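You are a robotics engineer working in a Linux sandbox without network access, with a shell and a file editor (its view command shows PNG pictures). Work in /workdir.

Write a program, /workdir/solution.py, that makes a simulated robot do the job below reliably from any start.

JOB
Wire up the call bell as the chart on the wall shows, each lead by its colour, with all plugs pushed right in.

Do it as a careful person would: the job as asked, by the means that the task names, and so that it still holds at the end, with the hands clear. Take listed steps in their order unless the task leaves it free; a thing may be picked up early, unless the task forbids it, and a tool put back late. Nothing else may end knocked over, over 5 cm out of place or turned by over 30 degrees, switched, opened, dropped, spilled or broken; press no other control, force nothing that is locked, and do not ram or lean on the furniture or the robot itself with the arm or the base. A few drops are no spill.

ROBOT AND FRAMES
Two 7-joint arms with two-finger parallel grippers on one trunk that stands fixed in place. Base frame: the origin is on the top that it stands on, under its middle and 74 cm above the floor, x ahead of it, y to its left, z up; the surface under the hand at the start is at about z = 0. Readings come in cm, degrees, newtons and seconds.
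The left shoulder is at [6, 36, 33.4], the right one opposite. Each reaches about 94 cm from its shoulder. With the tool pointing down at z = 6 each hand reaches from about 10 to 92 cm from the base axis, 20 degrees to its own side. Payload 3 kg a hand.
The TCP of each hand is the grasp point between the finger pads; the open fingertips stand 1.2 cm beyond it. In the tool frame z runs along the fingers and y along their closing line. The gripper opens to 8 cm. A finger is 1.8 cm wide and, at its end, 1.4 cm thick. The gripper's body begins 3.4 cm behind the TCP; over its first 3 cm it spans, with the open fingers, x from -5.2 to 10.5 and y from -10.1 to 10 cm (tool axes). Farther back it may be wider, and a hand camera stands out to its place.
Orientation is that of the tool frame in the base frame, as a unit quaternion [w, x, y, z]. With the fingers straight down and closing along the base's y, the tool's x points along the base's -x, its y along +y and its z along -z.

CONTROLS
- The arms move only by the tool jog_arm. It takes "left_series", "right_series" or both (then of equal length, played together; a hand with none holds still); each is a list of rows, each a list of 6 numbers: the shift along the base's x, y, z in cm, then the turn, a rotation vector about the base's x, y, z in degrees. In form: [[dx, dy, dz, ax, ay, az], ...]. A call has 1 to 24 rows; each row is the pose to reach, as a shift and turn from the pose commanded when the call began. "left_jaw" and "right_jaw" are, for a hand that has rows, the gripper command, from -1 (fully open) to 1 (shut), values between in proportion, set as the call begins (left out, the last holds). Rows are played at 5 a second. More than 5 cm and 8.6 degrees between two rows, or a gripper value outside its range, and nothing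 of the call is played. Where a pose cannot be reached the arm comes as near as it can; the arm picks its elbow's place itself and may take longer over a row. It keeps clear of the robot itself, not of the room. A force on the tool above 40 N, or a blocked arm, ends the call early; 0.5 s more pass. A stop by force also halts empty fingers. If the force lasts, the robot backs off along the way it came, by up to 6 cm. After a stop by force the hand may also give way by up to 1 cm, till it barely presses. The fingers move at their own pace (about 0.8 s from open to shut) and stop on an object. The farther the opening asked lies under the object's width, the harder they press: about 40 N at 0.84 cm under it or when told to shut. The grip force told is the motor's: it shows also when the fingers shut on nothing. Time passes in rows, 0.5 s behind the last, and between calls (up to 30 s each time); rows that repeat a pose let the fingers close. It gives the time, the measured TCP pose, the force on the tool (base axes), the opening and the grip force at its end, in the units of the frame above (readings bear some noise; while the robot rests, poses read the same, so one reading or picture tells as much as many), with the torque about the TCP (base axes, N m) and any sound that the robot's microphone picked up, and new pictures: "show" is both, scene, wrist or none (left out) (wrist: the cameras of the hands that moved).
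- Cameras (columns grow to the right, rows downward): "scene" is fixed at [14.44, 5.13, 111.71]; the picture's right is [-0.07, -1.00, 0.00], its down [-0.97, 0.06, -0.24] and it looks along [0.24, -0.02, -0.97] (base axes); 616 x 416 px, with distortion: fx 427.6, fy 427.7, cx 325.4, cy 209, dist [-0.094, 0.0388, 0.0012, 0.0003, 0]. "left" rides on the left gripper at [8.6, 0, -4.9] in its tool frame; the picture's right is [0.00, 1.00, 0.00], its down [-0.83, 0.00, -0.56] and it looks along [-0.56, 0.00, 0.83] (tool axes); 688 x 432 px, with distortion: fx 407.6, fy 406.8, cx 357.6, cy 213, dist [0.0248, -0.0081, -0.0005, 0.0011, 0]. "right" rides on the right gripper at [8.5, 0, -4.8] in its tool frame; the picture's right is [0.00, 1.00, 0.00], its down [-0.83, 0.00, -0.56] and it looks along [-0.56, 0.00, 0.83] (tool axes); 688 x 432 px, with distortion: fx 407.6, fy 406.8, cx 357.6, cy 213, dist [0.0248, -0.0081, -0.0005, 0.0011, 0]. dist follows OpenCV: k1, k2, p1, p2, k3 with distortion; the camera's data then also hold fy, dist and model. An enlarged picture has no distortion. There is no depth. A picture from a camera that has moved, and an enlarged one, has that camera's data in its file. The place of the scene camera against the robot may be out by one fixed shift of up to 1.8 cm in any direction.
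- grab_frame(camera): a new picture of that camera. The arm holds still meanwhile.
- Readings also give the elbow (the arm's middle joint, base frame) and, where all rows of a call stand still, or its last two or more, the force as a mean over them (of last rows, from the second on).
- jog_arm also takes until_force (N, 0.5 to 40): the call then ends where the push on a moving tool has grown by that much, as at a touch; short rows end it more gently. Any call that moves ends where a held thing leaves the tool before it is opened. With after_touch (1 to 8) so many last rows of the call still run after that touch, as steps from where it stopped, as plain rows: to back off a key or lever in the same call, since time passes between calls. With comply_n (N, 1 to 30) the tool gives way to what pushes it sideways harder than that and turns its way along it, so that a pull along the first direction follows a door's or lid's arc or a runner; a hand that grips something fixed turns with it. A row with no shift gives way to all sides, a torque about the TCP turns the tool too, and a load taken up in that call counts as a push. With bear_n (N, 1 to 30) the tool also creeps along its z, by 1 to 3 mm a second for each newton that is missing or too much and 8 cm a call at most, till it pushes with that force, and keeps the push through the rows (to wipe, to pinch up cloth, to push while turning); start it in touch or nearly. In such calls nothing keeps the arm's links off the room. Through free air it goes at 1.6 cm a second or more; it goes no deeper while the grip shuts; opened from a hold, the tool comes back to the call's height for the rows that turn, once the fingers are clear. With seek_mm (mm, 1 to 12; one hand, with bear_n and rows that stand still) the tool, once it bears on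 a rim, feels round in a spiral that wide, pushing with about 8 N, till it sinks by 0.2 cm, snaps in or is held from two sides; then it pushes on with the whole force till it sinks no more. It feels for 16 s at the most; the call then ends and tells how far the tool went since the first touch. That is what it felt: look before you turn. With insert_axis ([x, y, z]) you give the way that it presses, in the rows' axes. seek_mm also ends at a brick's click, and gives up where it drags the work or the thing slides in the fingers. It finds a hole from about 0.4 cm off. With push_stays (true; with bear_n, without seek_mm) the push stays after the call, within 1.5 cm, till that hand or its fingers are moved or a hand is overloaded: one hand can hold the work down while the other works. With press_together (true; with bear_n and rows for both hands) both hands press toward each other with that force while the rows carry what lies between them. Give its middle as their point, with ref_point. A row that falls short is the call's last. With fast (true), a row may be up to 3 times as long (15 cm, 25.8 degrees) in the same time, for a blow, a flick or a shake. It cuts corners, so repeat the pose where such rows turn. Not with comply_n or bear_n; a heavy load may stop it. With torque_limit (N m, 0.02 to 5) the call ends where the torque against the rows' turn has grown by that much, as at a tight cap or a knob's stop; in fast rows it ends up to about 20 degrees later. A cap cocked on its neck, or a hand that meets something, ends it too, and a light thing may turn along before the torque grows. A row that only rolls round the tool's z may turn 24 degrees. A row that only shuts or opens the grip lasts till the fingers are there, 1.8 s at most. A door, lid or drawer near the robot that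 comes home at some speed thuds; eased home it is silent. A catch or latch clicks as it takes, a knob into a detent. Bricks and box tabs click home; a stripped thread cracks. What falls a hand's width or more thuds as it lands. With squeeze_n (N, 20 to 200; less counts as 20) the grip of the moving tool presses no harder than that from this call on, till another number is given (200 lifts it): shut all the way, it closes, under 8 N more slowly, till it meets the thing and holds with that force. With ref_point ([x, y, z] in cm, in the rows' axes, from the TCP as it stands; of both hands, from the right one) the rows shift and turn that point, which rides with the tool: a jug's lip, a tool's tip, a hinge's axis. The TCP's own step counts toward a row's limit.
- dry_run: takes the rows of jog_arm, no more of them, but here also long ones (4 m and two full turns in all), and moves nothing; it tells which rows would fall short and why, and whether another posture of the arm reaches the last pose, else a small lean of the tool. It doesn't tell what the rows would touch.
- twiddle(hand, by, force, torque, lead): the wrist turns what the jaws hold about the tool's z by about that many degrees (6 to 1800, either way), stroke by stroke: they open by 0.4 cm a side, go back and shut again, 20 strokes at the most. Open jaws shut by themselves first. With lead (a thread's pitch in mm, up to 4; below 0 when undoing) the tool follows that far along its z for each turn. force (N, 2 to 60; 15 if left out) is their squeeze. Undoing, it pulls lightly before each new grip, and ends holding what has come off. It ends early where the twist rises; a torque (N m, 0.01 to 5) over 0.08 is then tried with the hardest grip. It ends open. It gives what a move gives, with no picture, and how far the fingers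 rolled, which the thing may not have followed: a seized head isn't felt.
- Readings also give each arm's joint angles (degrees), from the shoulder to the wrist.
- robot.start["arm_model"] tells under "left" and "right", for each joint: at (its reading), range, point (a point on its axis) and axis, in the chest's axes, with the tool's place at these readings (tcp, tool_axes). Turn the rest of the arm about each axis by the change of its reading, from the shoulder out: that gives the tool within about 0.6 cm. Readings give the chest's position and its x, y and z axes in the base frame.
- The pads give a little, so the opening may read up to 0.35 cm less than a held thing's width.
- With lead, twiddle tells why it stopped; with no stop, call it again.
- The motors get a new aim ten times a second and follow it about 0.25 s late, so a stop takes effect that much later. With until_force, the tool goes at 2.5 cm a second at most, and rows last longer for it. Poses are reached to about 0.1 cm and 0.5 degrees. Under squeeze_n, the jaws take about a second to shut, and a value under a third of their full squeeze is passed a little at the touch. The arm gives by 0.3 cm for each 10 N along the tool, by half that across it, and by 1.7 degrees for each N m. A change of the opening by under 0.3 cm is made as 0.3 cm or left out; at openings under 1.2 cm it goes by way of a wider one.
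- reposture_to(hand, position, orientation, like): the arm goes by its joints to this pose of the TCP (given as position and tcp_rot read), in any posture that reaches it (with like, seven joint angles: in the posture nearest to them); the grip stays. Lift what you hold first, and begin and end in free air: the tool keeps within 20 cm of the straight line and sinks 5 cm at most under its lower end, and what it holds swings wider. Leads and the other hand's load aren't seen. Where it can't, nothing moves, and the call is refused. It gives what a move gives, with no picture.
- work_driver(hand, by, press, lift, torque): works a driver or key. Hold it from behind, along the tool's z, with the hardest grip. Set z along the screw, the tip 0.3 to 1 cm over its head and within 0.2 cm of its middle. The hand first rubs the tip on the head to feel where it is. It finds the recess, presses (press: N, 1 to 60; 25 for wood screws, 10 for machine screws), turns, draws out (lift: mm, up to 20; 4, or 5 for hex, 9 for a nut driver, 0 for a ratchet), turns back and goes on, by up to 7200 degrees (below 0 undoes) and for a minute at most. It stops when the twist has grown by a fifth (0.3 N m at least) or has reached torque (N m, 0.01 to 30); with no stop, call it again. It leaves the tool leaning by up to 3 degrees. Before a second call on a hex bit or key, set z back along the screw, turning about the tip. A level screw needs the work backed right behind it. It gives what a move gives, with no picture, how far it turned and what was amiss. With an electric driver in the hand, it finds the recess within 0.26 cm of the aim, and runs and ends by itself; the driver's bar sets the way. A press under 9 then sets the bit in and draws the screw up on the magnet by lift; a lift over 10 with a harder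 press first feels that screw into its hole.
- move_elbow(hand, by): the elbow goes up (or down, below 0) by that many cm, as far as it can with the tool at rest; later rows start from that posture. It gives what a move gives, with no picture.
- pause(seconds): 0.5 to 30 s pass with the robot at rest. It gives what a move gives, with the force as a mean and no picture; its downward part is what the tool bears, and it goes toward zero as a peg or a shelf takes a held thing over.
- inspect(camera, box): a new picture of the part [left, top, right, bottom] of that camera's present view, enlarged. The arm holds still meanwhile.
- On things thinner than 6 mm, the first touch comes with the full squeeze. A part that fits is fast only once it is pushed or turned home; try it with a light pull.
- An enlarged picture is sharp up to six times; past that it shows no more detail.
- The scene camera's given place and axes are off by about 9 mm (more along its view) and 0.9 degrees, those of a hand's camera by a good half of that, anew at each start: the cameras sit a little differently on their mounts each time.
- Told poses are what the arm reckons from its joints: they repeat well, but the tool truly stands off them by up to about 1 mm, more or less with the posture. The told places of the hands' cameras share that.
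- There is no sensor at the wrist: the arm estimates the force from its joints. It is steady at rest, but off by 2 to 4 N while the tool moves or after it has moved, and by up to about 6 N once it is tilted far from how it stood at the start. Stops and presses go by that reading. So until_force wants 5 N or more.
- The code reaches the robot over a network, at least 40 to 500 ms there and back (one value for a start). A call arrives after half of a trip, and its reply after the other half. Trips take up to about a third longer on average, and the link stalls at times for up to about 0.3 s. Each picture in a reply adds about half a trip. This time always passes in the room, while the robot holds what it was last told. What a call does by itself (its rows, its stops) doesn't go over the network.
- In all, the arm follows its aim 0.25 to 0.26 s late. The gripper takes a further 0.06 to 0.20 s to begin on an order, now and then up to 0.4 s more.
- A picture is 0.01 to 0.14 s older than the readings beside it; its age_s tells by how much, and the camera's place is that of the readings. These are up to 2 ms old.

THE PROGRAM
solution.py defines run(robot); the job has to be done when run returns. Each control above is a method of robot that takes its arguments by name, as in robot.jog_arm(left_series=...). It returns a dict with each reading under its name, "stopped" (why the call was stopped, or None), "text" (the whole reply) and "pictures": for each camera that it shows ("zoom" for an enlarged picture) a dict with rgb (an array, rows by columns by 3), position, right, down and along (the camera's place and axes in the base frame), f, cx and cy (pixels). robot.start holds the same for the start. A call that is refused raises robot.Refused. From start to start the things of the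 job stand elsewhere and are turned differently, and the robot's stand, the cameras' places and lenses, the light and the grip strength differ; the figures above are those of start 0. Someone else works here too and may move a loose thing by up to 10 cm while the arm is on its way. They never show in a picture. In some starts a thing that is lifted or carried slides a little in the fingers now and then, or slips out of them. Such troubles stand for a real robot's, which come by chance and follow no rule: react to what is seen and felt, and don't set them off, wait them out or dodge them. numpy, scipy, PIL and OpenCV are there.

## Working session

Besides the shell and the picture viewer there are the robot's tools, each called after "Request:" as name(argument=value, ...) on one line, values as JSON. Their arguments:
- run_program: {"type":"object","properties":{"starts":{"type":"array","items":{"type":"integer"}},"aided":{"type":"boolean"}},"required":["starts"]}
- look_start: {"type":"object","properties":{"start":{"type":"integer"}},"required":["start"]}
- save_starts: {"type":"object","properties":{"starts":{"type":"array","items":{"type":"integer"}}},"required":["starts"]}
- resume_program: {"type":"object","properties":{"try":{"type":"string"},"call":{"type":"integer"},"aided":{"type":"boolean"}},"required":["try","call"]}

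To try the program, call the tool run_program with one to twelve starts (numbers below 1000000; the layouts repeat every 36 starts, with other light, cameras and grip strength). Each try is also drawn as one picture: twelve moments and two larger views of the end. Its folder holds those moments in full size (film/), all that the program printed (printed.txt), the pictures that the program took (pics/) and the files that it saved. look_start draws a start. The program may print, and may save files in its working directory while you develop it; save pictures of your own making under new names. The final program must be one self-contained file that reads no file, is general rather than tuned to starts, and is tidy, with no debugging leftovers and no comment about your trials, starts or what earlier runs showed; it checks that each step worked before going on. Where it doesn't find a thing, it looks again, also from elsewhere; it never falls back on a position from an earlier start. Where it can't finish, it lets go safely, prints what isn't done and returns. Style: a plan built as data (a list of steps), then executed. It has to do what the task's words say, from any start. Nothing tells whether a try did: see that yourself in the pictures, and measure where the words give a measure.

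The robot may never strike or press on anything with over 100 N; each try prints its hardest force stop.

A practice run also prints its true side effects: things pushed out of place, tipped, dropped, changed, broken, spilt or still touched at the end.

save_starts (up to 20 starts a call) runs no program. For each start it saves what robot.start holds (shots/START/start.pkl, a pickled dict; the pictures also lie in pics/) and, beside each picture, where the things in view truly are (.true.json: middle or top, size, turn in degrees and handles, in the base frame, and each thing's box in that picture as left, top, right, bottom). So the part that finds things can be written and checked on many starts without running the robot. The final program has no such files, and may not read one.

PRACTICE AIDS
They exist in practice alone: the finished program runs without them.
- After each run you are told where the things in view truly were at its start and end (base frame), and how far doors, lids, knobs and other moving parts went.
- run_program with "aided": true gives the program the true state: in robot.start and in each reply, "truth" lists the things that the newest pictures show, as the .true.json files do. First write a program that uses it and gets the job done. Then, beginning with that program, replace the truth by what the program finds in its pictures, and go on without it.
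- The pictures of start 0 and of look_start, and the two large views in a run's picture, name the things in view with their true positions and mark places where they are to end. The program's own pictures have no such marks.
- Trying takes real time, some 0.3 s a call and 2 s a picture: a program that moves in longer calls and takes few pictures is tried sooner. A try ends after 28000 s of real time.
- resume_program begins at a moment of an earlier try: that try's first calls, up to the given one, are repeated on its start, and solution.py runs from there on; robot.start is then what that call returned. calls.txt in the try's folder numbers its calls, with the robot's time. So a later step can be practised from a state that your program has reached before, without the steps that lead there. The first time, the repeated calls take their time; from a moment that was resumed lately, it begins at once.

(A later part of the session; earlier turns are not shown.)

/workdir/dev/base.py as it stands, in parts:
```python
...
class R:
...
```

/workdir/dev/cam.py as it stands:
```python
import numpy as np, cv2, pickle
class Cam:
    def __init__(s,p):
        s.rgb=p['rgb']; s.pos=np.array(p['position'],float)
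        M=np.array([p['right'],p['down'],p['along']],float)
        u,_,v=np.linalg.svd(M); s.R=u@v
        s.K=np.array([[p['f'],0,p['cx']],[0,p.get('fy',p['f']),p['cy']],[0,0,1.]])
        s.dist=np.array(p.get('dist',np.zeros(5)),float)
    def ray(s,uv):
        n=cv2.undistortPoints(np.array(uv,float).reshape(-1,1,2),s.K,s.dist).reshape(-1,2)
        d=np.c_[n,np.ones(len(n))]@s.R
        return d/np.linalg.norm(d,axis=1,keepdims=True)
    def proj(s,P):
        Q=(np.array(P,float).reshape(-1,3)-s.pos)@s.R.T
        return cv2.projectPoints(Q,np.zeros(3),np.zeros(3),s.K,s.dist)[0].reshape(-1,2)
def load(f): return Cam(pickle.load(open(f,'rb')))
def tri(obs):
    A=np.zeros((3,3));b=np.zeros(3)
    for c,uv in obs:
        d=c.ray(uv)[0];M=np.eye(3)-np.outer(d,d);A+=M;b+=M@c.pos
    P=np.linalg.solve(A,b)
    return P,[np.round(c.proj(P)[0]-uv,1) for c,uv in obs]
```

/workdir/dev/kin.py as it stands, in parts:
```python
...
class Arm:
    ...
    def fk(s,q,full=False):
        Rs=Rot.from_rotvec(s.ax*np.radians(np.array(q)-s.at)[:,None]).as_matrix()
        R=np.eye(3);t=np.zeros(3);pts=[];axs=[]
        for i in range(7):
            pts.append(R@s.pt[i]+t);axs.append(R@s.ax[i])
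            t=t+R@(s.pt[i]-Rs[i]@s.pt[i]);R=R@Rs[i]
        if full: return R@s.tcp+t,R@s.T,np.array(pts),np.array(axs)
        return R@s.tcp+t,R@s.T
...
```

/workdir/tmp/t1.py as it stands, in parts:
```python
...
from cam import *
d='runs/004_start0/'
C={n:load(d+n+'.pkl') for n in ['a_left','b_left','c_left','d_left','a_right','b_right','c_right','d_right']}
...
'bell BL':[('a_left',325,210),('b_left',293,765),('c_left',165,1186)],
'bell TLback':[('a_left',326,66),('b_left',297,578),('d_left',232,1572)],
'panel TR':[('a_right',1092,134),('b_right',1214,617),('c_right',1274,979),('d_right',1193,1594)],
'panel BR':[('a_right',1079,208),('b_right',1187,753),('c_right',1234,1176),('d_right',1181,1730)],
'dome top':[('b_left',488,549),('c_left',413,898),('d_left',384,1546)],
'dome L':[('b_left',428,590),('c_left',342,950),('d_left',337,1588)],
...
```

View /workdir/tmp/m.png

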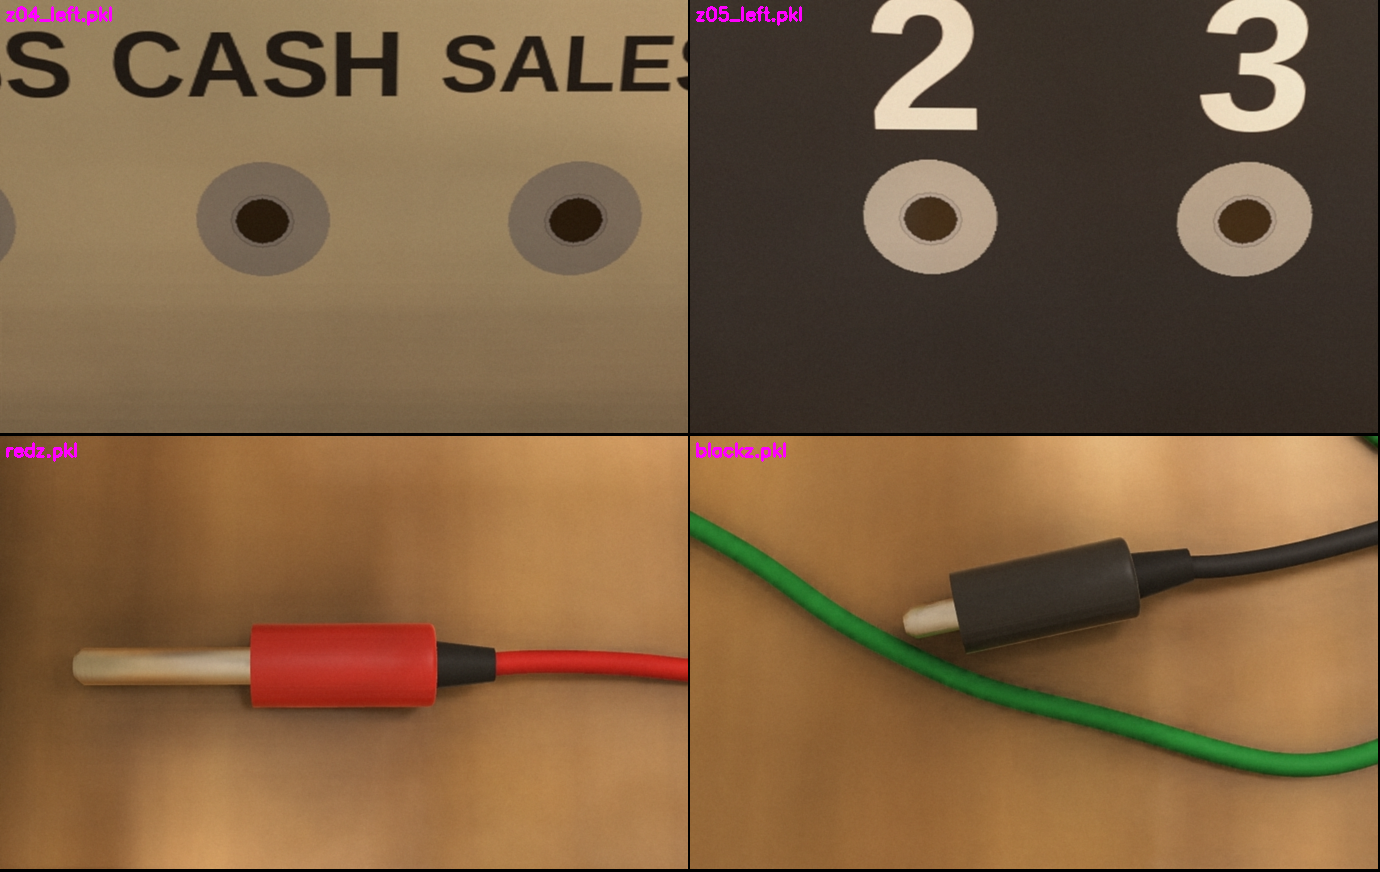

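View /workdir/runs/006_start0/film.png

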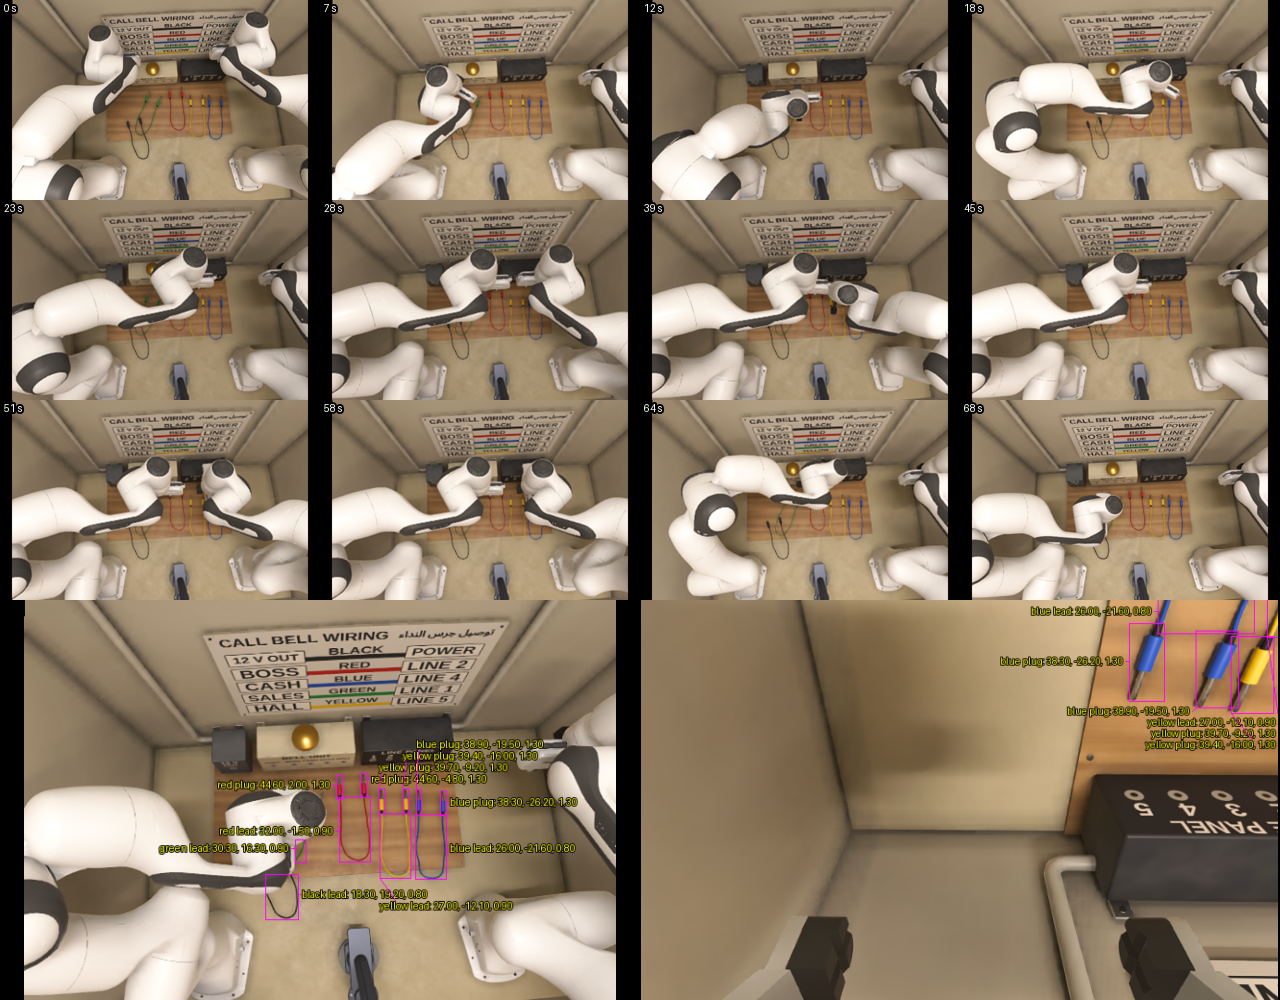

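```bash
cd /workdir; cat > tmp/t3.py <<'E'
import sys,glob; sys.path.insert(0,'dev')
from cam import *
from scipy.optimize import least_squares
from scipy.spatial.transform import Rotation as Rot
from scipy.ndimage import map_coordinates
d='runs/006_start0/'
S0={'12V':(30.4,4.7),'POWER':(19.1,4.9),'BOSS':(13.5,4.9),'CASH':(9,4.9),'SALES':(4.4,4.9),'HALL':(-.25,4.9),'L1':(-7.7,5.3),'L2':(-11.9,5.3),'L3':(-16.1,5.3),'L4':(-20.4,5.3),'L5':(-24.8,5.3)}
def sample(c,P,g):
    uv=c.proj(P.reshape(-1,3)); return map_coordinates(g,[uv[:,1],uv[:,0]],order=1,cval=np.nan).reshape(P.shape[:-1])
def ring(c,y,z):
    g=c.rgb.astype(np.float32).mean(2)
    s=np.arange(-2.6,2.6,0.05); Y,Z=np.meshgrid(y+s,z+s)
    im=sample(c,np.stack([Y*0+50.5,Y,Z],-1),g)
    if np.isnan(im).any(): return
    t=np.arange(-1.2,1.21,0.05); r=np.hypot(*np.meshgrid(t,t)); best=(0,)
    for a,b,h in((1,.7,.1),(.25,1,.25)):
        T=np.where(r<.35,h,np.where(r<.9,b,a)).astype(np.float32)
        m=cv2.matchTemplate(im.astype(np.float32),T,cv2.TM_CCOEFF_NORMED); i,j=np.unravel_index(m.argmax(),m.shape)
        best=max(best,(m.max(),y+s[j+24],z+s[i+24]))
    if best[0]<.75: return
    _,y,z=best
    an=np.linspace(0,2*np.pi,48,endpoint=False); rr=np.arange(.6,1.2,.02)
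    for it in range(2):
        P=np.stack([np.full((48,len(rr)),50.5),y+np.cos(an)[:,None]*rr,z+np.sin(an)[:,None]*rr],-1)
        v=sample(c,P,g); gr=np.diff(v,axis=1); gr*=np.sign(gr.sum()); w=np.clip(gr-0.3*gr.max(1,keepdims=True),0,None)+1e-9
        e=(w*(rr[1:]-.01)).sum(1)/w.sum(1)
        A=np.c_[np.ones(48),np.cos(an),np.sin(an),np.cos(2*an),np.sin(2*an)]
        k=least_squares(lambda k:A@k-e,[.9,0,0,0,0],loss='cauchy',f_scale=.02).x; y+=k[1]; z+=k[2]
    return c.proj([50.5,y,z])[0],k[0]
obs=[]
for f in sorted(glob.glob(d+'v*.pkl'))[:12]:
    p=pickle.load(open(f,'rb')); c=Cam(p); h='left' if 'left' in f else 'right'
    for i,(n,(y,z)) in enumerate(S0.items()):
        r=ring(c,y,z)
        if r: obs.append((h,c,i,r[0],f[-14:],r[1]))
    tp,TQ=p['poses'][h]
    print(f,len(obs),np.round((c.pos-tp)@TQ,2),np.round(c.R@TQ,3).ravel())
def corr(c,x):
    import copy; k=copy.copy(c); k.pos=c.pos+x[:3]@c.R; k.R=Rot.from_rotvec(np.radians(x[3:])).as_matrix()@c.R; return k
def res(x):
    H={'left':x[:6],'right':x[6:12]}; P=x[12:].reshape(-1,3)
    return np.r_[np.concatenate([corr(c,H[h]).proj(P[i])[0]-uv for h,c,i,uv,*_ in obs]),x[:12]*0.5]
x0=np.r_[np.zeros(12),np.array([[50.5,y,z] for y,z in S0.values()]).ravel()]
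r=least_squares(res,x0); print(np.round(r.x[:12],2)); P=r.x[12:].reshape(-1,3); print(np.round(P,2)); print(np.round(np.diff(P[:,1]),2)); e=r.fun[:-12].reshape(-1,2); print(e.std())
for f in sorted(set(o[4] for o in obs)):
    m=np.array([o[4]==f for o in obs]); print(f,m.sum(),np.round(e[m].mean(0),2),np.round(e[m].std(0),2),np.mean([o[5] for o in obs if o[4]==f]))
np.save('tmp/he0.npy',r.x)
E
python3 tmp/t3.py
```

```text
runs/006_start0/v00_left.pkl 6 [ 8.67  0.1  -4.85] [-0.001  1.     0.002 -0.826  0.    -0.563 -0.563 -0.002  0.826]
runs/006_start0/v01_left.pkl 12 [ 8.71  0.   -4.84] [ 0.002  1.     0.001 -0.827  0.002 -0.562 -0.562  0.001  0.827]
runs/006_start0/v02_left.pkl 17 [ 8.61  0.08 -4.86] [-0.003  1.    -0.001 -0.827 -0.003 -0.562 -0.562 -0.001  0.827]
runs/006_start0/v03_left.pkl 23 [ 8.6   0.08 -4.87] [ 0.002  1.     0.002 -0.828  0.002 -0.561 -0.561 -0.     0.828]
runs/006_start0/v04_left.pkl 29 [ 8.66  0.05 -4.82] [-0.001  1.     0.005 -0.827  0.002 -0.563 -0.563 -0.005  0.827]
runs/006_start0/v05_left.pkl 34 [ 8.66  0.04 -4.86] [ 0.002  1.    -0.    -0.827  0.002 -0.562 -0.562  0.002  0.827]
runs/006_start0/v06_left.pkl 45 [ 8.61  0.09 -4.84] [-0.004  1.     0.001 -0.827 -0.003 -0.563 -0.563 -0.003  0.827]
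runs/006_start0/v07_left.pkl 54 [ 8.57  0.06 -4.87] [ 0.002  1.    -0.001 -0.828  0.001 -0.561 -0.561  0.002  0.828]
runs/006_start0/v08_right.pkl 61 [ 8.5   0.02 -4.73] [-0.001  1.    -0.004 -0.826 -0.003 -0.563 -0.563  0.002  0.826]
runs/006_start0/v09_right.pkl 71 [ 8.5   0.09 -4.75] [-0.003  1.    -0.    -0.827 -0.003 -0.562 -0.562 -0.002  0.827]
runs/006_start0/v10_right.pkl 76 [ 8.61  0.03 -4.76] [ 0.001  1.    -0.001 -0.827  0.    -0.562 -0.562  0.001  0.827]
runs/006_start0/v11_right.pkl 83 [ 8.56 -0.21 -4.78] [ 0.02   1.     0.016 -0.813  0.026 -0.582 -0.582 -0.001  0.813]
[ 0.42  0.21  0.53 -0.21 -0.    0.12 -0.48 -0.28 -1.36  0.17 -0.25  0.25]
[[ 50.43  30.53   5.04]
 [ 50.45  19.53   5.02]
 [ 50.46  14.04   5.02]
 [ 50.45   9.53   5.02]
 [ 50.47   5.05   5.01]
 [ 50.46   0.53   5.02]
 [ 50.45  -7.45   5.03]
 [ 50.45 -11.95   5.03]
 [ 50.44 -16.45   5.04]
 [ 50.44 -20.96   5.04]
 [ 50.43 -25.43   5.04]]
[-11.    -5.49  -4.51  -4.48  -4.52  -7.98  -4.5   -4.5   -4.5   -4.47]
0.15527771160538972
/v08_right.pkl 7 [-0.11 -0.02] [0.06 0.03] 0.9233952176486808
/v09_right.pkl 10 [ 0.16 -0.06] [0.07 0.13] 0.9071208154713191
/v10_right.pkl 5 [-0.26  0.28] [0.05 0.02] 0.9127975716809233
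/v11_right.pkl 7 [ 0.08 -0.1 ] [0.15 0.1 ] 0.9040078421750551
0/v00_left.pkl 6 [0.06 0.06] [0.05 0.06] 0.9716439016073469
0/v01_left.pkl 6 [0.1  0.01] [0.1  0.09] 0.9852562125061709
0/v02_left.pkl 5 [-0.23 -0.17] [0.17 0.03] 0.965149725685017
0/v03_left.pkl 6 [ 0.13 -0.03] [0.08 0.08] 0.9821198377162571
0/v04_left.pkl 6 [0.1  0.05] [0.12 0.02] 0.9900344957119125
0/v05_left.pkl 5 [-0.09 -0.17] [0.11 0.06] 1.0037850637489132
0/v06_left.pkl 11 [-0.12  0.19] [0.07 0.07] 0.9548237044963624
0/v07_left.pkl 9 [ 0.1  -0.09] [0.08 0.05] 0.9712213019833263
```

```bash
cd /workdir; cat > tmp/t4.py <<'E'
import sys,copy; sys.path.insert(0,'dev')
from cam import *
from scipy.spatial.transform import Rotation as Rot
X=np.load('tmp/he0.npy')
def corr(c,h):
    x=X[:6] if h=='left' else X[6:12]
    k=copy.copy(c); k.pos=c.pos+x[:3]@c.R; k.R=Rot.from_rotvec(np.radians(x[3:])).as_matrix()@c.R; return k
def ortho(c,o,u,v,nu,nv,s):
    U,V=np.meshgrid(np.arange(int(nu*s))/s,np.arange(int(nv*s))/s)
    P=np.array(o)+U[...,None]*np.array(u)+V[...,None]*np.array(v)
    uv=c.proj(P.reshape(-1,3)).reshape(*U.shape,2).astype(np.float32)
    im=cv2.remap(c.rgb[:,:,::-1].copy(),uv[...,0],uv[...,1],cv2.INTER_CUBIC)
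    im=np.clip(im*1.4,0,255).astype(np.uint8)
    ov=im.copy()
    for i in range(nu+1): cv2.line(ov,(i*s,0),(i*s,nv*s),(255,255,0),1); cv2.putText(im,'%g'%(np.dot(np.array(o)+i*np.array(u),np.abs(u))),(i*s+2,12),0,.4,(0,0,255))
    for i in range(nv+1): cv2.line(ov,(0,i*s),(nu*s,i*s),(255,255,0),1); cv2.putText(im,'%g'%(np.dot(np.array(o)+i*np.array(v),np.abs(v))),(2,i*s-2),0,.4,(0,0,255))
    return cv2.addWeighted(im,.75,ov,.25,0)
if __name__=='__main__':
    c=corr(load('runs/005_start0/side2.pkl'),'right')
    a=ortho(c,[26,20,26],[1,0,0],[0,0,-1],20,14,40)
    c=corr(load('runs/005_start0/side5.pkl'),'right')
    b=ortho(c,[28,12,26],[1,0,0],[0,0,-1],20,14,40)
    c=corr(load('runs/004_start0/b_left.pkl'),'left')
    e=ortho(c,[50.45,37,15],[0,-1,0],[0,0,-1],40,15,40)
    cv2.imwrite('tmp/m.png',np.vstack([np.hstack([a,b]),e]))
    d='runs/004_start0/'
    C={n:corr(load(d+n+'.pkl'),n[2:]) for n in ['a_left','b_left','c_left','d_left','a_right','b_right','c_right','d_right']}
    def o(n,x,y):
        x-=690*(n.endswith('right')); y-=436*'abcd'.index(n[0])
        return C[n],np.array([687-x,431-y],float)
    for k,v in {'bell TL':[('a_left',324,134),('b_left',287,620),('c_left',132,972),('d_left',203,1612)],
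'bell TLback':[('a_left',326,66),('b_left',297,578),('d_left',232,1572)],
'panel TR':[('a_right',1092,134),('b_right',1214,617),('c_right',1274,979),('d_right',1193,1594)],
'dome L':[('a_left',432,90),('b_left',428,590),('c_left',342,950),('d_left',337,1588)],
'dome R':[('a_left',523,92),('b_left',545,594),('c_left',483,950),('d_left',431,1588)],
'wall corner':[('b_left',270,469),('d_left',208,1485)],
}.items():
        P,e=tri([o(*x) for x in v]); print(k,np.round(P,2),np.abs(e).max())
    def hit(cu,ax,val):
        c,uv=cu;r=c.ray(uv)[0];return np.round(c.pos+r*(val-c.pos[ax])/r[ax],1)
    print('left table corner',hit(o('a_left',45,150),2,0),hit(o('a_left',0,232),2,0),'right',hit(o('a_right',1322,153),2,0),hit(o('a_right',1377,255),2,0))
    c=corr(load('runs/005_start0/side2.pkl'),'right')
    for n,(x,y) in {'dome front low':(1197,291),'dome front high':(1198,280),'dome top':(1252,260),'dome back':(1311,297)}.items(): print(n,hit((c,np.array([687-(x-690),431-y],float)),1,10))
    for n,(x,y) in {'blk front low':(1073,201),'blk rear low':(1048,200),'blk front top':(1074,161)}.items(): print(n,hit((c,np.array([687-(x-690),431-y],float)),1,20)-[37.98,0,13.97])
E
python3 tmp/t4.py
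```

```text
bell TL [50.59 22.85 11.35] 1.5
bell TLback [59.02 22.85 11.48] 1.1
panel TR [ 50.73 -28.32  11.31] 1.0
dome L [54.9  13.85 11.88] 5.6
dome R [54.35  6.61 11.97] 4.4
wall corner [59.21 24.53 18.98] 0.2
left table corner [59.4 54.7  0. ] [48.4 54.8  0. ] right [ 59.3 -57.8   0. ] [ 45.6 -57.5   0. ]
dome front low [51.1 10.  12.3]
dome front high [51.1 10.  13.1]
dome top [54.8 10.  14.6]
dome back [59.1 10.  11.9]
blk front low [ 5.52 20.    4.23]
blk rear low [ 3.12 20.    4.33]
blk front top [ 5.52 20.    7.93]
```

View /workdir/tmp/m.png

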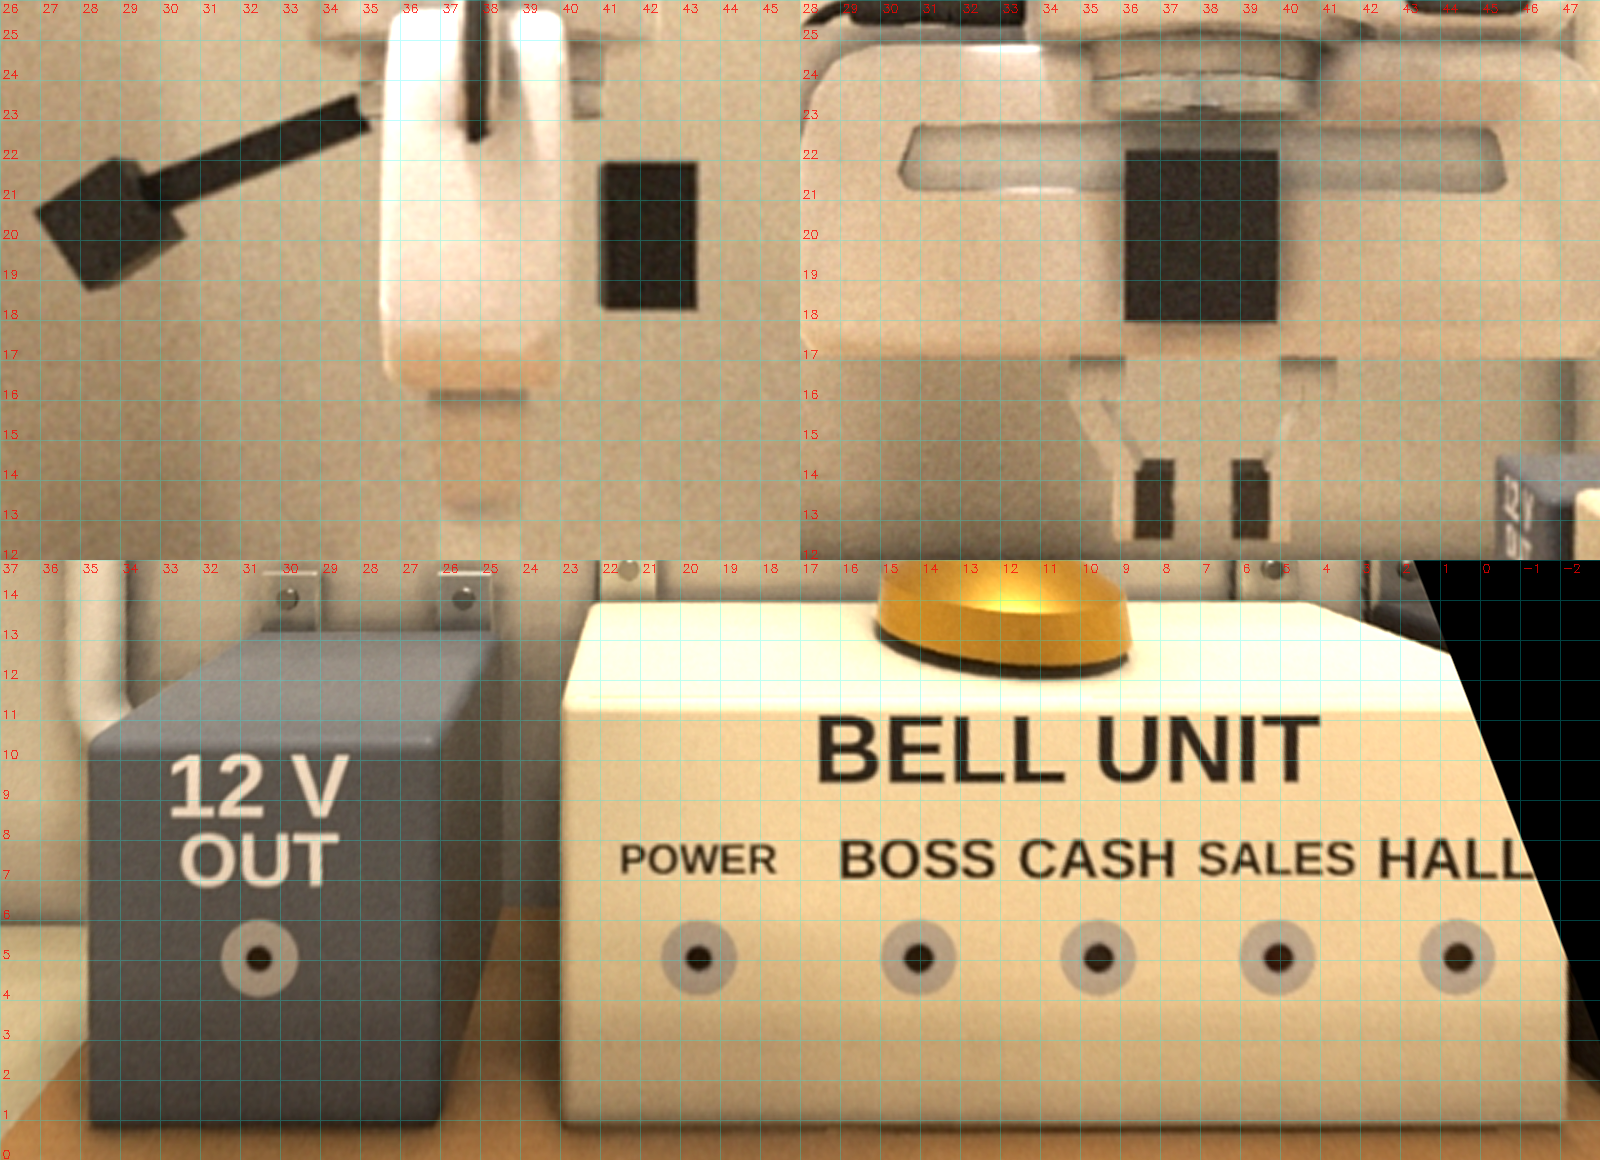

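```bash
cd /workdir; cat > tmp/t5.py <<'E'
import sys,re; sys.path.insert(0,'dev')
from kin import *; from base import *
st=pickle.load(open('shots/0/start.pkl','rb'))
A={h:Arm(st,h) for h in('left','right')}
def track(a,q,p,Q,n=40,W=np.ones(7)):
    p0,Q0=a.fk(q); rv=Rot.from_matrix(Q@Q0.T).as_rotvec(); q=np.array(q,float)
    for i in range(1,n+1):
        for _ in range(2):
            t,T,pts,ax=a.fk(q,True)
            J=np.r_[np.cross(ax,t-pts).T/100,ax.T]
            e=np.r_[(p0+(p-p0)*i/n-t)/100,Rot.from_matrix(Rot.from_rotvec(rv*i/n).as_matrix()@Q0@T.T).as_rotvec()]
            q+=np.degrees(W*(np.linalg.pinv(J*W)@e))
    return q
for run in ('006','004'):
  prev={h:A[h].at for h in A}
  for l in open(f'runs/{run}_start0/printed.txt'):
    m=re.match(r'(left|right) at .*?\] err .*?\] \S+ (\[.*?\])',l)
    if m:
        h=m[1]; q=np.array(eval(m[2])); p,Q=A[h].fk(q)
        print(h[0],np.round(q),np.round(track(A[h],prev[h],p,Q))); prev[h]=q
E
python3 tmp/t5.py | head -48
```

```text
l [ 14. -33.  10. 158.   6.  54.  19.] [ 14. -33.   9. 158.   6.  54.  19.]
r [ 14. -33.  10. 158.   7.  54.  18.] [ 14. -33.  10. 158.   7.  54.  18.]
r [ -1. -41.  -9. 157.  -6.  63.  -5.] [ -1. -41.  -9. 157.  -7.  63.  -5.]
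l [ 15. -26.  13. 152.   7.  53.  23.] [ 15. -26.  13. 152.   7.  53.  23.]
l [ 23. -21.   6. 160.   7.  30. -11.] [ 23. -21.   6. 160.   7.  30. -11.]
l [  3. -14.  31. 153.  -3.  36.  72.] [  3. -14.  31. 153.  -3.  36.  71.]
l [-12.  -5.  50. 156. -55.  14.  90.] [-12.  -5.  50. 155. -55.  14.  90.]
l [ 11.  30.  51. 120. -67.  48. 106.] [ 11.  30.  51. 120. -67.  48. 106.]
l [-20.  28.  75. 125. -44.  45.  48.] [-20.  29.  76. 125. -45.  45.  48.]
l [ 11.  28.  53. 108. -37.  61. 116.] [ 10.  29.  54. 108. -38.  62. 116.]
l [-50.  15. 103. 127. -17.  57.  63.] [-24. -11.  73. 127.  13.  56.  41.]
l [-76.  28. 123. 139. -28.  60.  64.] [-71.  32. 119. 138. -32.  62.  67.]
r [ 14. -26.  14. 152.   7.  53.  22.] [ 14. -26.  14. 152.   7.  53.  22.]
r [ 22. -21.   7. 160.   8.  31. -12.] [ 22. -21.   7. 160.   8.  31. -12.]
r [  2. -15.  33. 153.  -3.  36.  71.] [  2. -15.  32. 153.  -3.  36.  72.]
r [-11.  -4.  46. 156. -36.  10.  78.] [ -7.  -3.  42. 156. -37.  10.  79.]
r [-12.  -4.  47. 156. -40.  11.  81.] [-12.  -4.  47. 156. -40.  11.  81.]
r [-12.  -4.  47. 156. -39.  11.  80.] [-12.  -4.  47. 156. -39.  11.  80.]
r [-12.  -4.  47. 156. -39.  11.  80.] [-12.  -4.  47. 156. -39.  11.  81.]
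r [-12.  -4.  47. 156. -39.  11.  80.] [-12.  -4.  47. 156. -39.  11.  80.]
r [  2. -42. -12. 158.  -9.  64.  -3.] [  1. -42. -11. 158.  -8.  64.  -4.]
l [-81.  27. 125. 144. -27.  58.  61.] [-77.  29. 122. 144. -30.  59.  63.]
r [ 40. -18.  -6. 156.  -3.  42. -53.] [ 41. -18.  -7. 156.  -3.  42. -53.]
r [  83.  -19.  -42.  156.   80.   24. -124.] [  81.  -19.  -40.  156.   81.   25. -124.]
r [  86.   -3.  -48.  153.  100.   36. -142.] [  87.   -3.  -48.  153.  100.   36. -142.]
r [ 46. -18. -13. 156.  -6.  42. -51.] [ 47. -18. -13. 156.  -6.  42. -51.]
r [  7. -42. -16. 157. -12.  64.  -0.] [  6. -42. -16. 157. -12.  64.  -0.]
l [ -7.  35.  58. 120. -46.  67. -11.] [ -8.  36.  59. 120. -47.  68. -11.]
l [-74.  27. 110. 162. -51.  56.  -9.] [-76.  26. 112. 163. -50.  55. -10.]
l [ 16. -41.  10. 160.   8.  60.  20.] [ 16. -41.  10. 160.   7.  60.  20.]
r [ 15. -41.  11. 160.   8.  60.  19.] [ 15. -41.  11. 160.   8.  60.  19.]
l [-10. -32.  63. 174.  56.   5.  -2.] [ -2. -29.  38. 178.  -1.   1.  38.]
r [ -4. -27.  46. 174.  -3.   3.  45.] [ -4. -27.  46. 174.  -2.   3.  45.]
l [-66. -20. 118. 164.  37. -18.  18.] [-66. -20. 118. 164.  37. -17.  18.]
r [-59. -27.  98. 169.  -8. -19.  54.] [-59. -27.  98. 169.  -8. -19.  54.]
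l [ -1. -19.  73. 159. 115. -27. -48.] [ -1. -56.  78. 175.  60.  13.  18.]
r [ -6. -86.  91. 174.  90.  41.   1.] [  5. -47.  53. 182.   2.   2.  54.]
l [ 13. -22.  50. 158. 131. -24. -74.] [ 16. -21.  47. 159. 128. -25. -71.]
r [ -6. -86.  91. 174.  90.  42.   0.] [ -6. -86.  91. 174.  90.  41.   0.]
```

```bash
cd /workdir; mkdir -p src; cat > src/10_geom.py <<'E'


# ---------------------------------------------------------------- geometry

def turn(axis, degrees):
    return Rotation.from_euler(axis, degrees, degrees=True).as_matrix()


def unit(v):
    v = np.asarray(v, float)
    return v / np.linalg.norm(v, axis=-1, keepdims=True)


def rotvec(matrix):
    return Rotation.from_matrix(matrix).as_rotvec(degrees=True)


def rotmat(vector):
    return Rotation.from_rotvec(vector, degrees=True).as_matrix()


def heading(direction):
    return np.degrees(np.arctan2(direction[1], direction[0]))


def attitude(yaw=0.0, tilt=0.0):
    """Tool axes with the fingers down, leaning forward by tilt, then turned by yaw."""
    return turn("z", yaw) @ turn("y", -tilt) @ np.diag([-1.0, 1.0, -1.0])


class Pose:
    def __init__(self, p, R):
        self.p, self.R = np.array(p, float), np.array(R, float)

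    def shifted(self, by):
        return Pose(self.p + by, self.R)

    def towards(self, other, share):
        return Pose(self.p + (other.p - self.p) * share, rotmat(rotvec(other.R @ self.R.T) * share) @ self.R)

    def gap(self, other):
        return np.linalg.norm(other.p - self.p), np.linalg.norm(rotvec(other.R @ self.R.T))


def camera_pose(target, distance, yaw, tilt):
    """Tool pose that aims the hand's camera at target."""
    R = attitude(yaw, tilt)
    return Pose(np.asarray(target, float) - R @ (distance * CAMERA_AXIS + CAMERA_PLACE), R)
E
cat > src/20_arm.py <<'E'


# ---------------------------------------------------------------- arm model

class Linkage:
    """Kinematics of one arm, and a cover of balls for clearance checks."""

    def __init__(self, start, side):
        model = start["arm_model"][side]
        chest, frame = np.array(start["chest position"]), np.array(start["chest axes"]).T
        self.at, self.range = np.array(model["at"], float), np.array(model["range"], float)
        self.points = np.array(model["point"]) @ frame.T + chest
        self.axes = unit(np.array(model["axis"]) @ frame.T)
        self.tcp = frame @ model["tcp"] + chest
        self.tool = Rotation.from_matrix(frame @ np.array(model["tool_axes"]).T).as_matrix()

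    def chain(self, q):
        turns = rotmat(self.axes * (q - self.at)[:, None])
        R, t, points, axes = np.eye(3), np.zeros(3), np.zeros((7, 3)), np.zeros((7, 3))
        for i in range(7):
            points[i], axes[i] = R @ self.points[i] + t, R @ self.axes[i]
            R = R @ turns[i]
            t = points[i] - R @ self.points[i]
        return Pose(R @ self.tcp + t, R @ self.tool), points, axes

    def jacobian(self, q):
        pose, points, axes = self.chain(q)
        return pose, np.vstack([np.cross(axes, pose.p - points).T / 100, axes.T])

    def converge(self, q, goal, rounds=3):
        """Least joint motion to a near pose, as the arm's own controller moves. None if it is out of reach."""
        for _ in range(rounds + 1):
            pose, J = self.jacobian(q)
            error = np.r_[(goal.p - pose.p) / 100, np.radians(rotvec(goal.R @ pose.R.T))]
            if np.abs(error).max() < 4e-4:
                return q
            step = np.degrees(J.T @ np.linalg.solve(J @ J.T + 1e-5 * np.eye(6), error))
            q = q + step * min(1.0, 20 / np.abs(step).max())
        return None

    def follow(self, q, poses):
        """Postures that jogging straight through poses passes. None if it leaves the reach."""
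        track, here = [q], self.chain(q)[0]
        for goal in poses:
            shift, angle = here.gap(goal)
            count = int(max(shift / 2.5, angle / 6)) + 1
            for i in range(1, count + 1):
                q = self.converge(q, here.towards(goal, i / count))
                if q is None:
                    return None
                track.append(q)
            here = goal
        return track

    def postures(self, goal):
        """Postures that reach goal, from a sweep of the elbow to either side."""
        q = ELBOW_UP.copy()
        side = np.sign(self.points[0, 1])
        q[0] = -side * heading(goal.p - self.points[0])
        here = self.chain(q)[0]
        q[6] += side * heading(here.R[:, 0]) - side * heading(goal.R[:, 0])
        q[6] = (q[6] - self.range[6].mean() + 180) % 360 + self.range[6].mean() - 180
        track = self.follow(q, [goal])
        if track is None:
            return []
        found = [track[-1]]
        for sign in (1, -1):
            q, way = track[-1], sign * np.array([1.0, 0, -1, 0, 0, 0, 0])
            for _ in range(12):
                null = np.linalg.svd(self.jacobian(q)[1])[2][-1]
                way = null * np.sign(null @ way)
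                q = self.converge(q + 16 * way, goal)
                if q is None:
                    break
                found.append(q)
        return [q for q in found if self.slack(q) > 0]

    def slack(self, q):
        return min((q - self.range[:, 0]).min(), (self.range[:, 1] - q).min())

    def balls(self, q):
        """Rows of x, y, z, radius: the links first, the hand last."""
        pose, points, axes = self.chain(q)
        shoulder, upper, elbow, wrist, flange = points[[1, 2, 3, 4, 6]]
        lower = wrist - axes[4] * ((wrist - elbow) @ axes[4])
        links = [(shoulder, 9), (0.5 * (shoulder + upper), 7.5), (upper, 7), (elbow + 6 * axes[3], 7),
                 (elbow - 6 * axes[3], 7), (lower, 7), (0.7 * lower + 0.3 * wrist, 7.5),
                 (0.35 * lower + 0.65 * wrist, 10), (wrist + 6 * axes[5], 7), (wrist - 6 * axes[5], 7),
                 (pose.p - 24 * pose.R[:, 2], 5.5), (pose.p - 15 * pose.R[:, 2], 7)]
        hand = np.c_[HAND_BALLS[:, :3] @ pose.R.T + pose.p, HAND_BALLS[:, 3]]
        return np.vstack([[np.r_[centre, radius] for centre, radius in links], hand])


class Room:
    """The booth, placed by its sockets: origin under the middle of their row, x into the wall."""

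    def __init__(self, origin=(50.0, 2.5, 0.0), yaw=0.0):
        self.origin, self.yaw, self.R = np.array(origin, float), yaw, turn("z", yaw)
        self.inward, self.left = self.R[:, 0], self.R[:, 1]

    def local(self, points):
        return (np.asarray(points, float) - self.origin) @ self.R

    def world(self, points):
        return np.asarray(points, float) @ self.R.T + self.origin

    def clearance(self, balls):
        """Least distance of the balls from the walls, the row of boxes, the bench and the robot's mast."""
        x, y, z = self.local(balls[:, :3]).T
        boxes = np.hypot(np.maximum(-x, 0), np.maximum(z - BOXES_TOP, 0))
        mast = np.hypot(balls[:, 0] - np.clip(balls[:, 0], -12, 5), balls[:, 1]) - 4
        return (np.min([WALL_BEHIND - x, WALL_LEFT - y, y - WALL_RIGHT, z, boxes, mast], axis=0) - balls[:, 3]).min()


def separation(a, b):
    return (np.linalg.norm(a[:, None, :3] - b[None, :, :3], axis=2) - a[:, None, 3] - b[None, :, 3]).min()
E
cat > src/00_head.py <<'E'
import cv2
import numpy as np
from scipy.ndimage import map_coordinates
from scipy.optimize import least_squares
from scipy.spatial.transform import Rotation

UP = np.array([0.0, 0.0, 1.0])
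CAMERA_PLACE = np.array([8.6, 0.0, -4.9])
CAMERA_AXIS = np.array([-0.5616, 0.0, 0.8274])
ELBOW_UP = np.array([0.0, -10.0, 0.0, 140.0, 0.0, 50.0, 0.0])
HAND_BALLS = np.array([[0, y, -6.8, 3.4] for y in (-7.5, -2.5, 2.5, 7.5)]
                      + [[9.2, 0, -6.0, 1.8], [-4.0, 0, -6.2, 2.5], [0, 4.5, -0.5, 1.7], [0, -4.5, -0.5, 1.7]])
WALL_BEHIND, WALL_LEFT, WALL_RIGHT, BOXES_TOP = 8.5, 52.0, -59.5, 14.6
E
cat src/00_head.py src/10_geom.py src/20_arm.py > tmp/lib.py; cat > tmp/t6.py <<'E'
import sys,pickle,time; sys.path.insert(0,'tmp')
from lib import *
st=pickle.load(open('shots/0/start.pkl','rb'))
A={h:Linkage(st,h) for h in('left','right')}
room=Room((50.45,2.5,0))
for q in ([-75.6, 28.4, 122.8, 138.6, -27.7, 60.4, 64.3],[-81.1, 26.7, 124.8, 144.1, -27.3, 57.5, 60.6],[-74.0, 27.3, 109.9, 162.3, -51.4, 56.3, -8.6]):
    print(room.clearance(A['left'].balls(np.array(q))))
print(separation(A['left'].balls(np.array([-75.6, 28.4, 122.8, 138.6, -27.7, 60.4, 64.3])),A['right'].balls(np.array([-11.3, -3.6, 46.1, 156.2, -35.5, 10.2, 78.2]))))
t=time.time()
for h in ('left','right'):
 L=A[h]; s=1 if h=='left' else -1
 for yaw in ((-30,0,30) if s==1 else (0,)):
  print(h,'yaw',yaw)
  for x in (27,32,38,43,48):
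    row=[]
    for y in (-32,-25,-10,0,5,10,15,20,26,32):
        qs=L.postures(Pose([x,s*y,2.1 if x<46 else 5.8],attitude(s*yaw,25)))
        sc=[(min(L.slack(q),2*room.clearance(L.balls(q)[:12])),L.slack(q),room.clearance(L.balls(q)[:12]),q) for q in qs]
        if sc:
            b=max(sc,key=lambda s:s[0]); row.append(f"{b[1]:3.0f}/{b[2]:3.0f}/{b[3][2]:4.0f}")
        else: row.append('     --     ')
    print(x,' | '.join(row))
print(time.time()-t)
E
python3 tmp/t6.py
```

```text
-3.0596761092226217
-2.5297126670704415
-2.433949307159999
-0.5575189218856931
left yaw -30
27  22/  9/  48 |  18/  8/  65 |  11/ -7/   3 |   3/  5/  63 |   3/  1/  63 |      --      |      --      |      --      |      --      |      --     
32  27/  9/  40 |  20/  9/  32 |   6/ -1/  16 |   7/  0/ -12 |      --      |      --      |      --      |      --      |      --      |      --     
38  36/  7/  33 |  26/  7/  60 |  11/  7/  31 |   9/  4/  -2 |   4/  4/ -16 |      --      |      --      |      --      |      --      |      --     
43  39/  4/   9 |  47/  4/   2 |  18/  4/   3 |  12/  6/   2 |   8/  6/ -13 |   3/  6/  -5 |      --      |      --      |      --      |  21/  6/ -53
48  30/  2/  43 |  31/  2/  55 |  36/  2/  56 |  11/  2/  26 |   7/  2/  36 |   7/  2/  37 |  10/  2/  12 |   7/  2/  39 |      --      |  25/  2/ -62
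left yaw 0
27   3/  9/  80 |   2/ -1/   7 |   0/ -4/ -28 |   2/ -6/ -51 |   0/ -8/  69 |   4/-13/  65 |   2/-15/  64 |      --      |      --      |      --     
32   6/  9/  72 |   4/  2/  15 |   5/ -2/ -27 |   2/ -5/  73 |   3/ -9/  71 |   5/-13/  68 |   3/-13/  67 |      --      |      --      |      --     
38  12/  7/  37 |   8/  6/  23 |   3/  3/ -10 |   2/ -2/ -44 |   4/ -7/  70 |   1/ -7/  67 |   2/-10/  66 |   4/-12/  64 |      --      |      --     
43  18/  6/  38 |  13/  6/  23 |   8/  5/  -5 |   2/  2/ -33 |  19/ -0/ -15 |   2/ -3/  62 |   4/ -7/  62 |   5/ -9/  60 |      --      |      --     
48  26/  3/  33 |  17/  3/  48 |   9/  3/  52 |   7/  3/  58 |   7/  3/  57 |  13/  3/ -50 |      --      |      --      |      --      |   5/  3/ -10
left yaw 30
27      --      |      --      |   6/  4/  64 |   6/ -6/ -44 |   6/ -5/ -48 |   1/ -4/ -53 |      --      |   2/ -4/ 159 |      --      |      --     
32      --      |      --      |   0/  8/  65 |   0/ -4/ -39 |   2/ -3/ -46 |   9/ -4/ -51 |      --      |      --      |      --      |      --     
38      --      |      --      |   3/ -2/ -23 |   8/ -1/ -37 |   3/ -0/ -41 |   4/ -1/ -48 |  10/ -1/ -53 |      --      |   1/-20/  67 |   1/-21/  67
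43      --      |   2/  1/   3 |   0/  1/ -12 |   6/  0/ -30 |   4/  1/ -35 |   7/  0/ -43 |   8/  0/ -50 |   0/-17/  71 |   3/-19/  69 |   1/-19/  67
48  14/  1/  29 |   7/  2/   5 |   7/  2/ -10 |  10/  2/ -24 |  17/  2/ -36 |  17/  2/ -42 |   8/  2/ -43 |  13/  2/ -53 |   0/-15/  74 |   2/-15/  70
right yaw 0
27   3/  9/  80 |   2/ -1/   7 |   0/ -4/ -28 |   2/ -6/ -51 |   0/ -6/  69 |   4/-10/  65 |   2/-12/  64 |      --      |      --      |      --     
32   6/  9/  72 |   4/  2/  15 |   5/ -2/ -27 |   2/ -2/  73 |   3/ -6/  71 |   5/-10/  68 |   3/-11/  67 |      --      |      --      |      --     
38  12/  7/  37 |   8/  6/  23 |   3/  3/ -10 |   1/  0/  70 |   4/ -5/  70 |   1/ -5/  67 |   2/ -7/  66 |   4/-10/  64 |      --      |      --     
43  18/  6/  38 |  13/  6/  23 |   8/  5/  -5 |   2/  2/ -33 |  19/ -0/ -15 |   2/ -1/  62 |   4/ -4/  62 |   5/ -7/  60 |      --      |      --     
48  26/  3/  33 |  17/  3/  48 |   9/  3/  52 |   7/  3/  58 |   7/  3/  57 |  13/  3/ -50 |      --      |      --      |      --      |   5/  3/ -10
3.406301736831665
```

```bash
cd /workdir; sed -i 's/q\[6\] += side \* heading(here.R\[:, 0\]) - side \* heading(goal.R\[:, 0\])/q[6] += side * (heading(goal.R[:, 0]) - heading(here.R[:, 0]))/' src/20_arm.py; cat src/00_head.py src/10_geom.py src/20_arm.py > tmp/lib.py; python3 tmp/t6.py
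```

```text
-3.0596761092226217
-2.5297126670704415
-2.433949307159999
-0.5575189218856931
left yaw -30
27  22/  9/  48 |  16/  8/  59 |      --      |   3/  4/  63 |   1/  2/  62 |   0/  0/  62 |      --      |      --      |      --      |      --     
32  27/  9/  38 |  20/  9/  32 |  19/ -4/  -7 |      --      |   7/  2/  59 |      --      |      --      |      --      |      --      |      --     
38  36/  7/  29 |  20/  7/  66 |  17/  7/  50 |   8/  4/   1 |   4/  3/ -18 |      --      |      --      |      --      |      --      |  17/  8/ -29
43  39/  4/  13 |  44/  4/   5 |  18/  4/   9 |  12/  6/  -1 |   8/  6/ -15 |   3/  6/  -4 |      --      |      --      |      --      |  21/  6/ -51
48  29/  2/  45 |  36/  2/  48 |  36/  2/  57 |  10/  2/  27 |   6/  2/  39 |   5/  2/  43 |  10/  2/  16 |   6/  2/  44 |      --      |  24/  2/ -63
left yaw 0
27   3/  9/  81 |   2/ -1/   8 |   1/ -4/ -29 |   6/ -6/ -51 |   0/ -8/  69 |   0/-12/  66 |   3/-15/  63 |      --      |      --      |      --     
32   7/  3/  28 |   3/  2/  17 |   0/  5/  77 |   2/ -5/  73 |   0/ -8/  71 |   0/-11/  69 |   2/-13/  67 |   6/-16/  65 |      --      |      --     
38  12/  8/  38 |  10/  4/  16 |   4/  3/  77 |   8/ -2/ -44 |   1/ -5/  69 |   0/ -7/  67 |   0/ -8/  65 |   1/-10/  63 |   4/-13/  61 |      --     
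43  18/  6/  39 |  13/  6/  25 |   8/  4/  73 |   2/  2/ -34 |   4/ -3/  66 |   3/ -5/  64 |   4/ -7/  62 |   4/ -9/  59 |      --      |      --     
48  27/  3/  31 |  17/  3/  47 |   9/  3/  60 |   7/  3/  58 |  21/  3/ -37 |   5/  3/  48 |   3/  3/  43 |   0/  2/  38 |      --      |      --     
left yaw 30
27   1/ -7/ -14 |   3/ -8/ -78 |   5/ -9/ -35 |   6/ -6/ -44 |   3/ -4/ -48 |   4/ -4/ -52 |   4/ -4/ -56 |      --      |      --      |      --     
32   0/ -6/  -5 |   1/ -6/ -14 |   3/ -6/ -30 |   5/ -5/ -41 |   3/ -4/ -46 |   5/ -3/ -51 |   7/ -3/ -55 |      --      |   0/-21/  58 |      --     
38   2/ -3/   4 |   1/ -3/  -6 |   3/ -2/ -23 |   7/ -1/ -37 |   6/ -1/ -42 |   2/ -1/ -48 |  15/ -1/ -45 |      --      |   2/-20/  62 |   4/-22/  66
43   3/  2/  25 |   2/  1/   3 |   3/  0/ -16 |   1/  2/ -26 |   1/  2/ -34 |   8/  0/ -43 |   2/  1/ -50 |   3/-18/  71 |   0/-18/  69 |   3/-20/  68
48  14/  0/  26 |   8/  2/   4 |   5/  2/  -7 |  10/  2/ -25 |  13/  2/ -33 |  15/  2/ -40 |   7/  2/ -43 |   5/  2/ -51 |   3/-17/  75 |   2/-14/  70
right yaw 0
27   3/  9/  81 |   2/ -1/   8 |   1/ -4/ -29 |   6/ -6/ -51 |   0/ -6/  69 |   0/ -9/  66 |   3/-13/  63 |      --      |      --      |      --     
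32   7/  3/  28 |   3/  2/  17 |   0/  6/  77 |   2/ -2/  73 |   0/ -5/  71 |   0/ -8/  69 |   2/-10/  67 |   6/-14/  65 |      --      |      --     
38  12/  8/  38 |  10/  4/  16 |   4/  6/  77 |   3/ -1/  72 |   1/ -3/  69 |   0/ -4/  67 |   0/ -6/  65 |   1/ -8/  63 |   4/-11/  61 |      --     
43  18/  6/  39 |  13/  6/  25 |   8/  5/  73 |   3/  3/  65 |   4/ -1/  66 |   3/ -2/  64 |   4/ -4/  62 |   4/ -6/  59 |      --      |      --     
48  27/  3/  31 |  17/  3/  47 |   9/  3/  60 |   7/  3/  58 |  21/  3/ -37 |   7/  3/  57 |   6/  3/  52 |   4/  2/  48 |      --      |      --     
3.261228322982788
```

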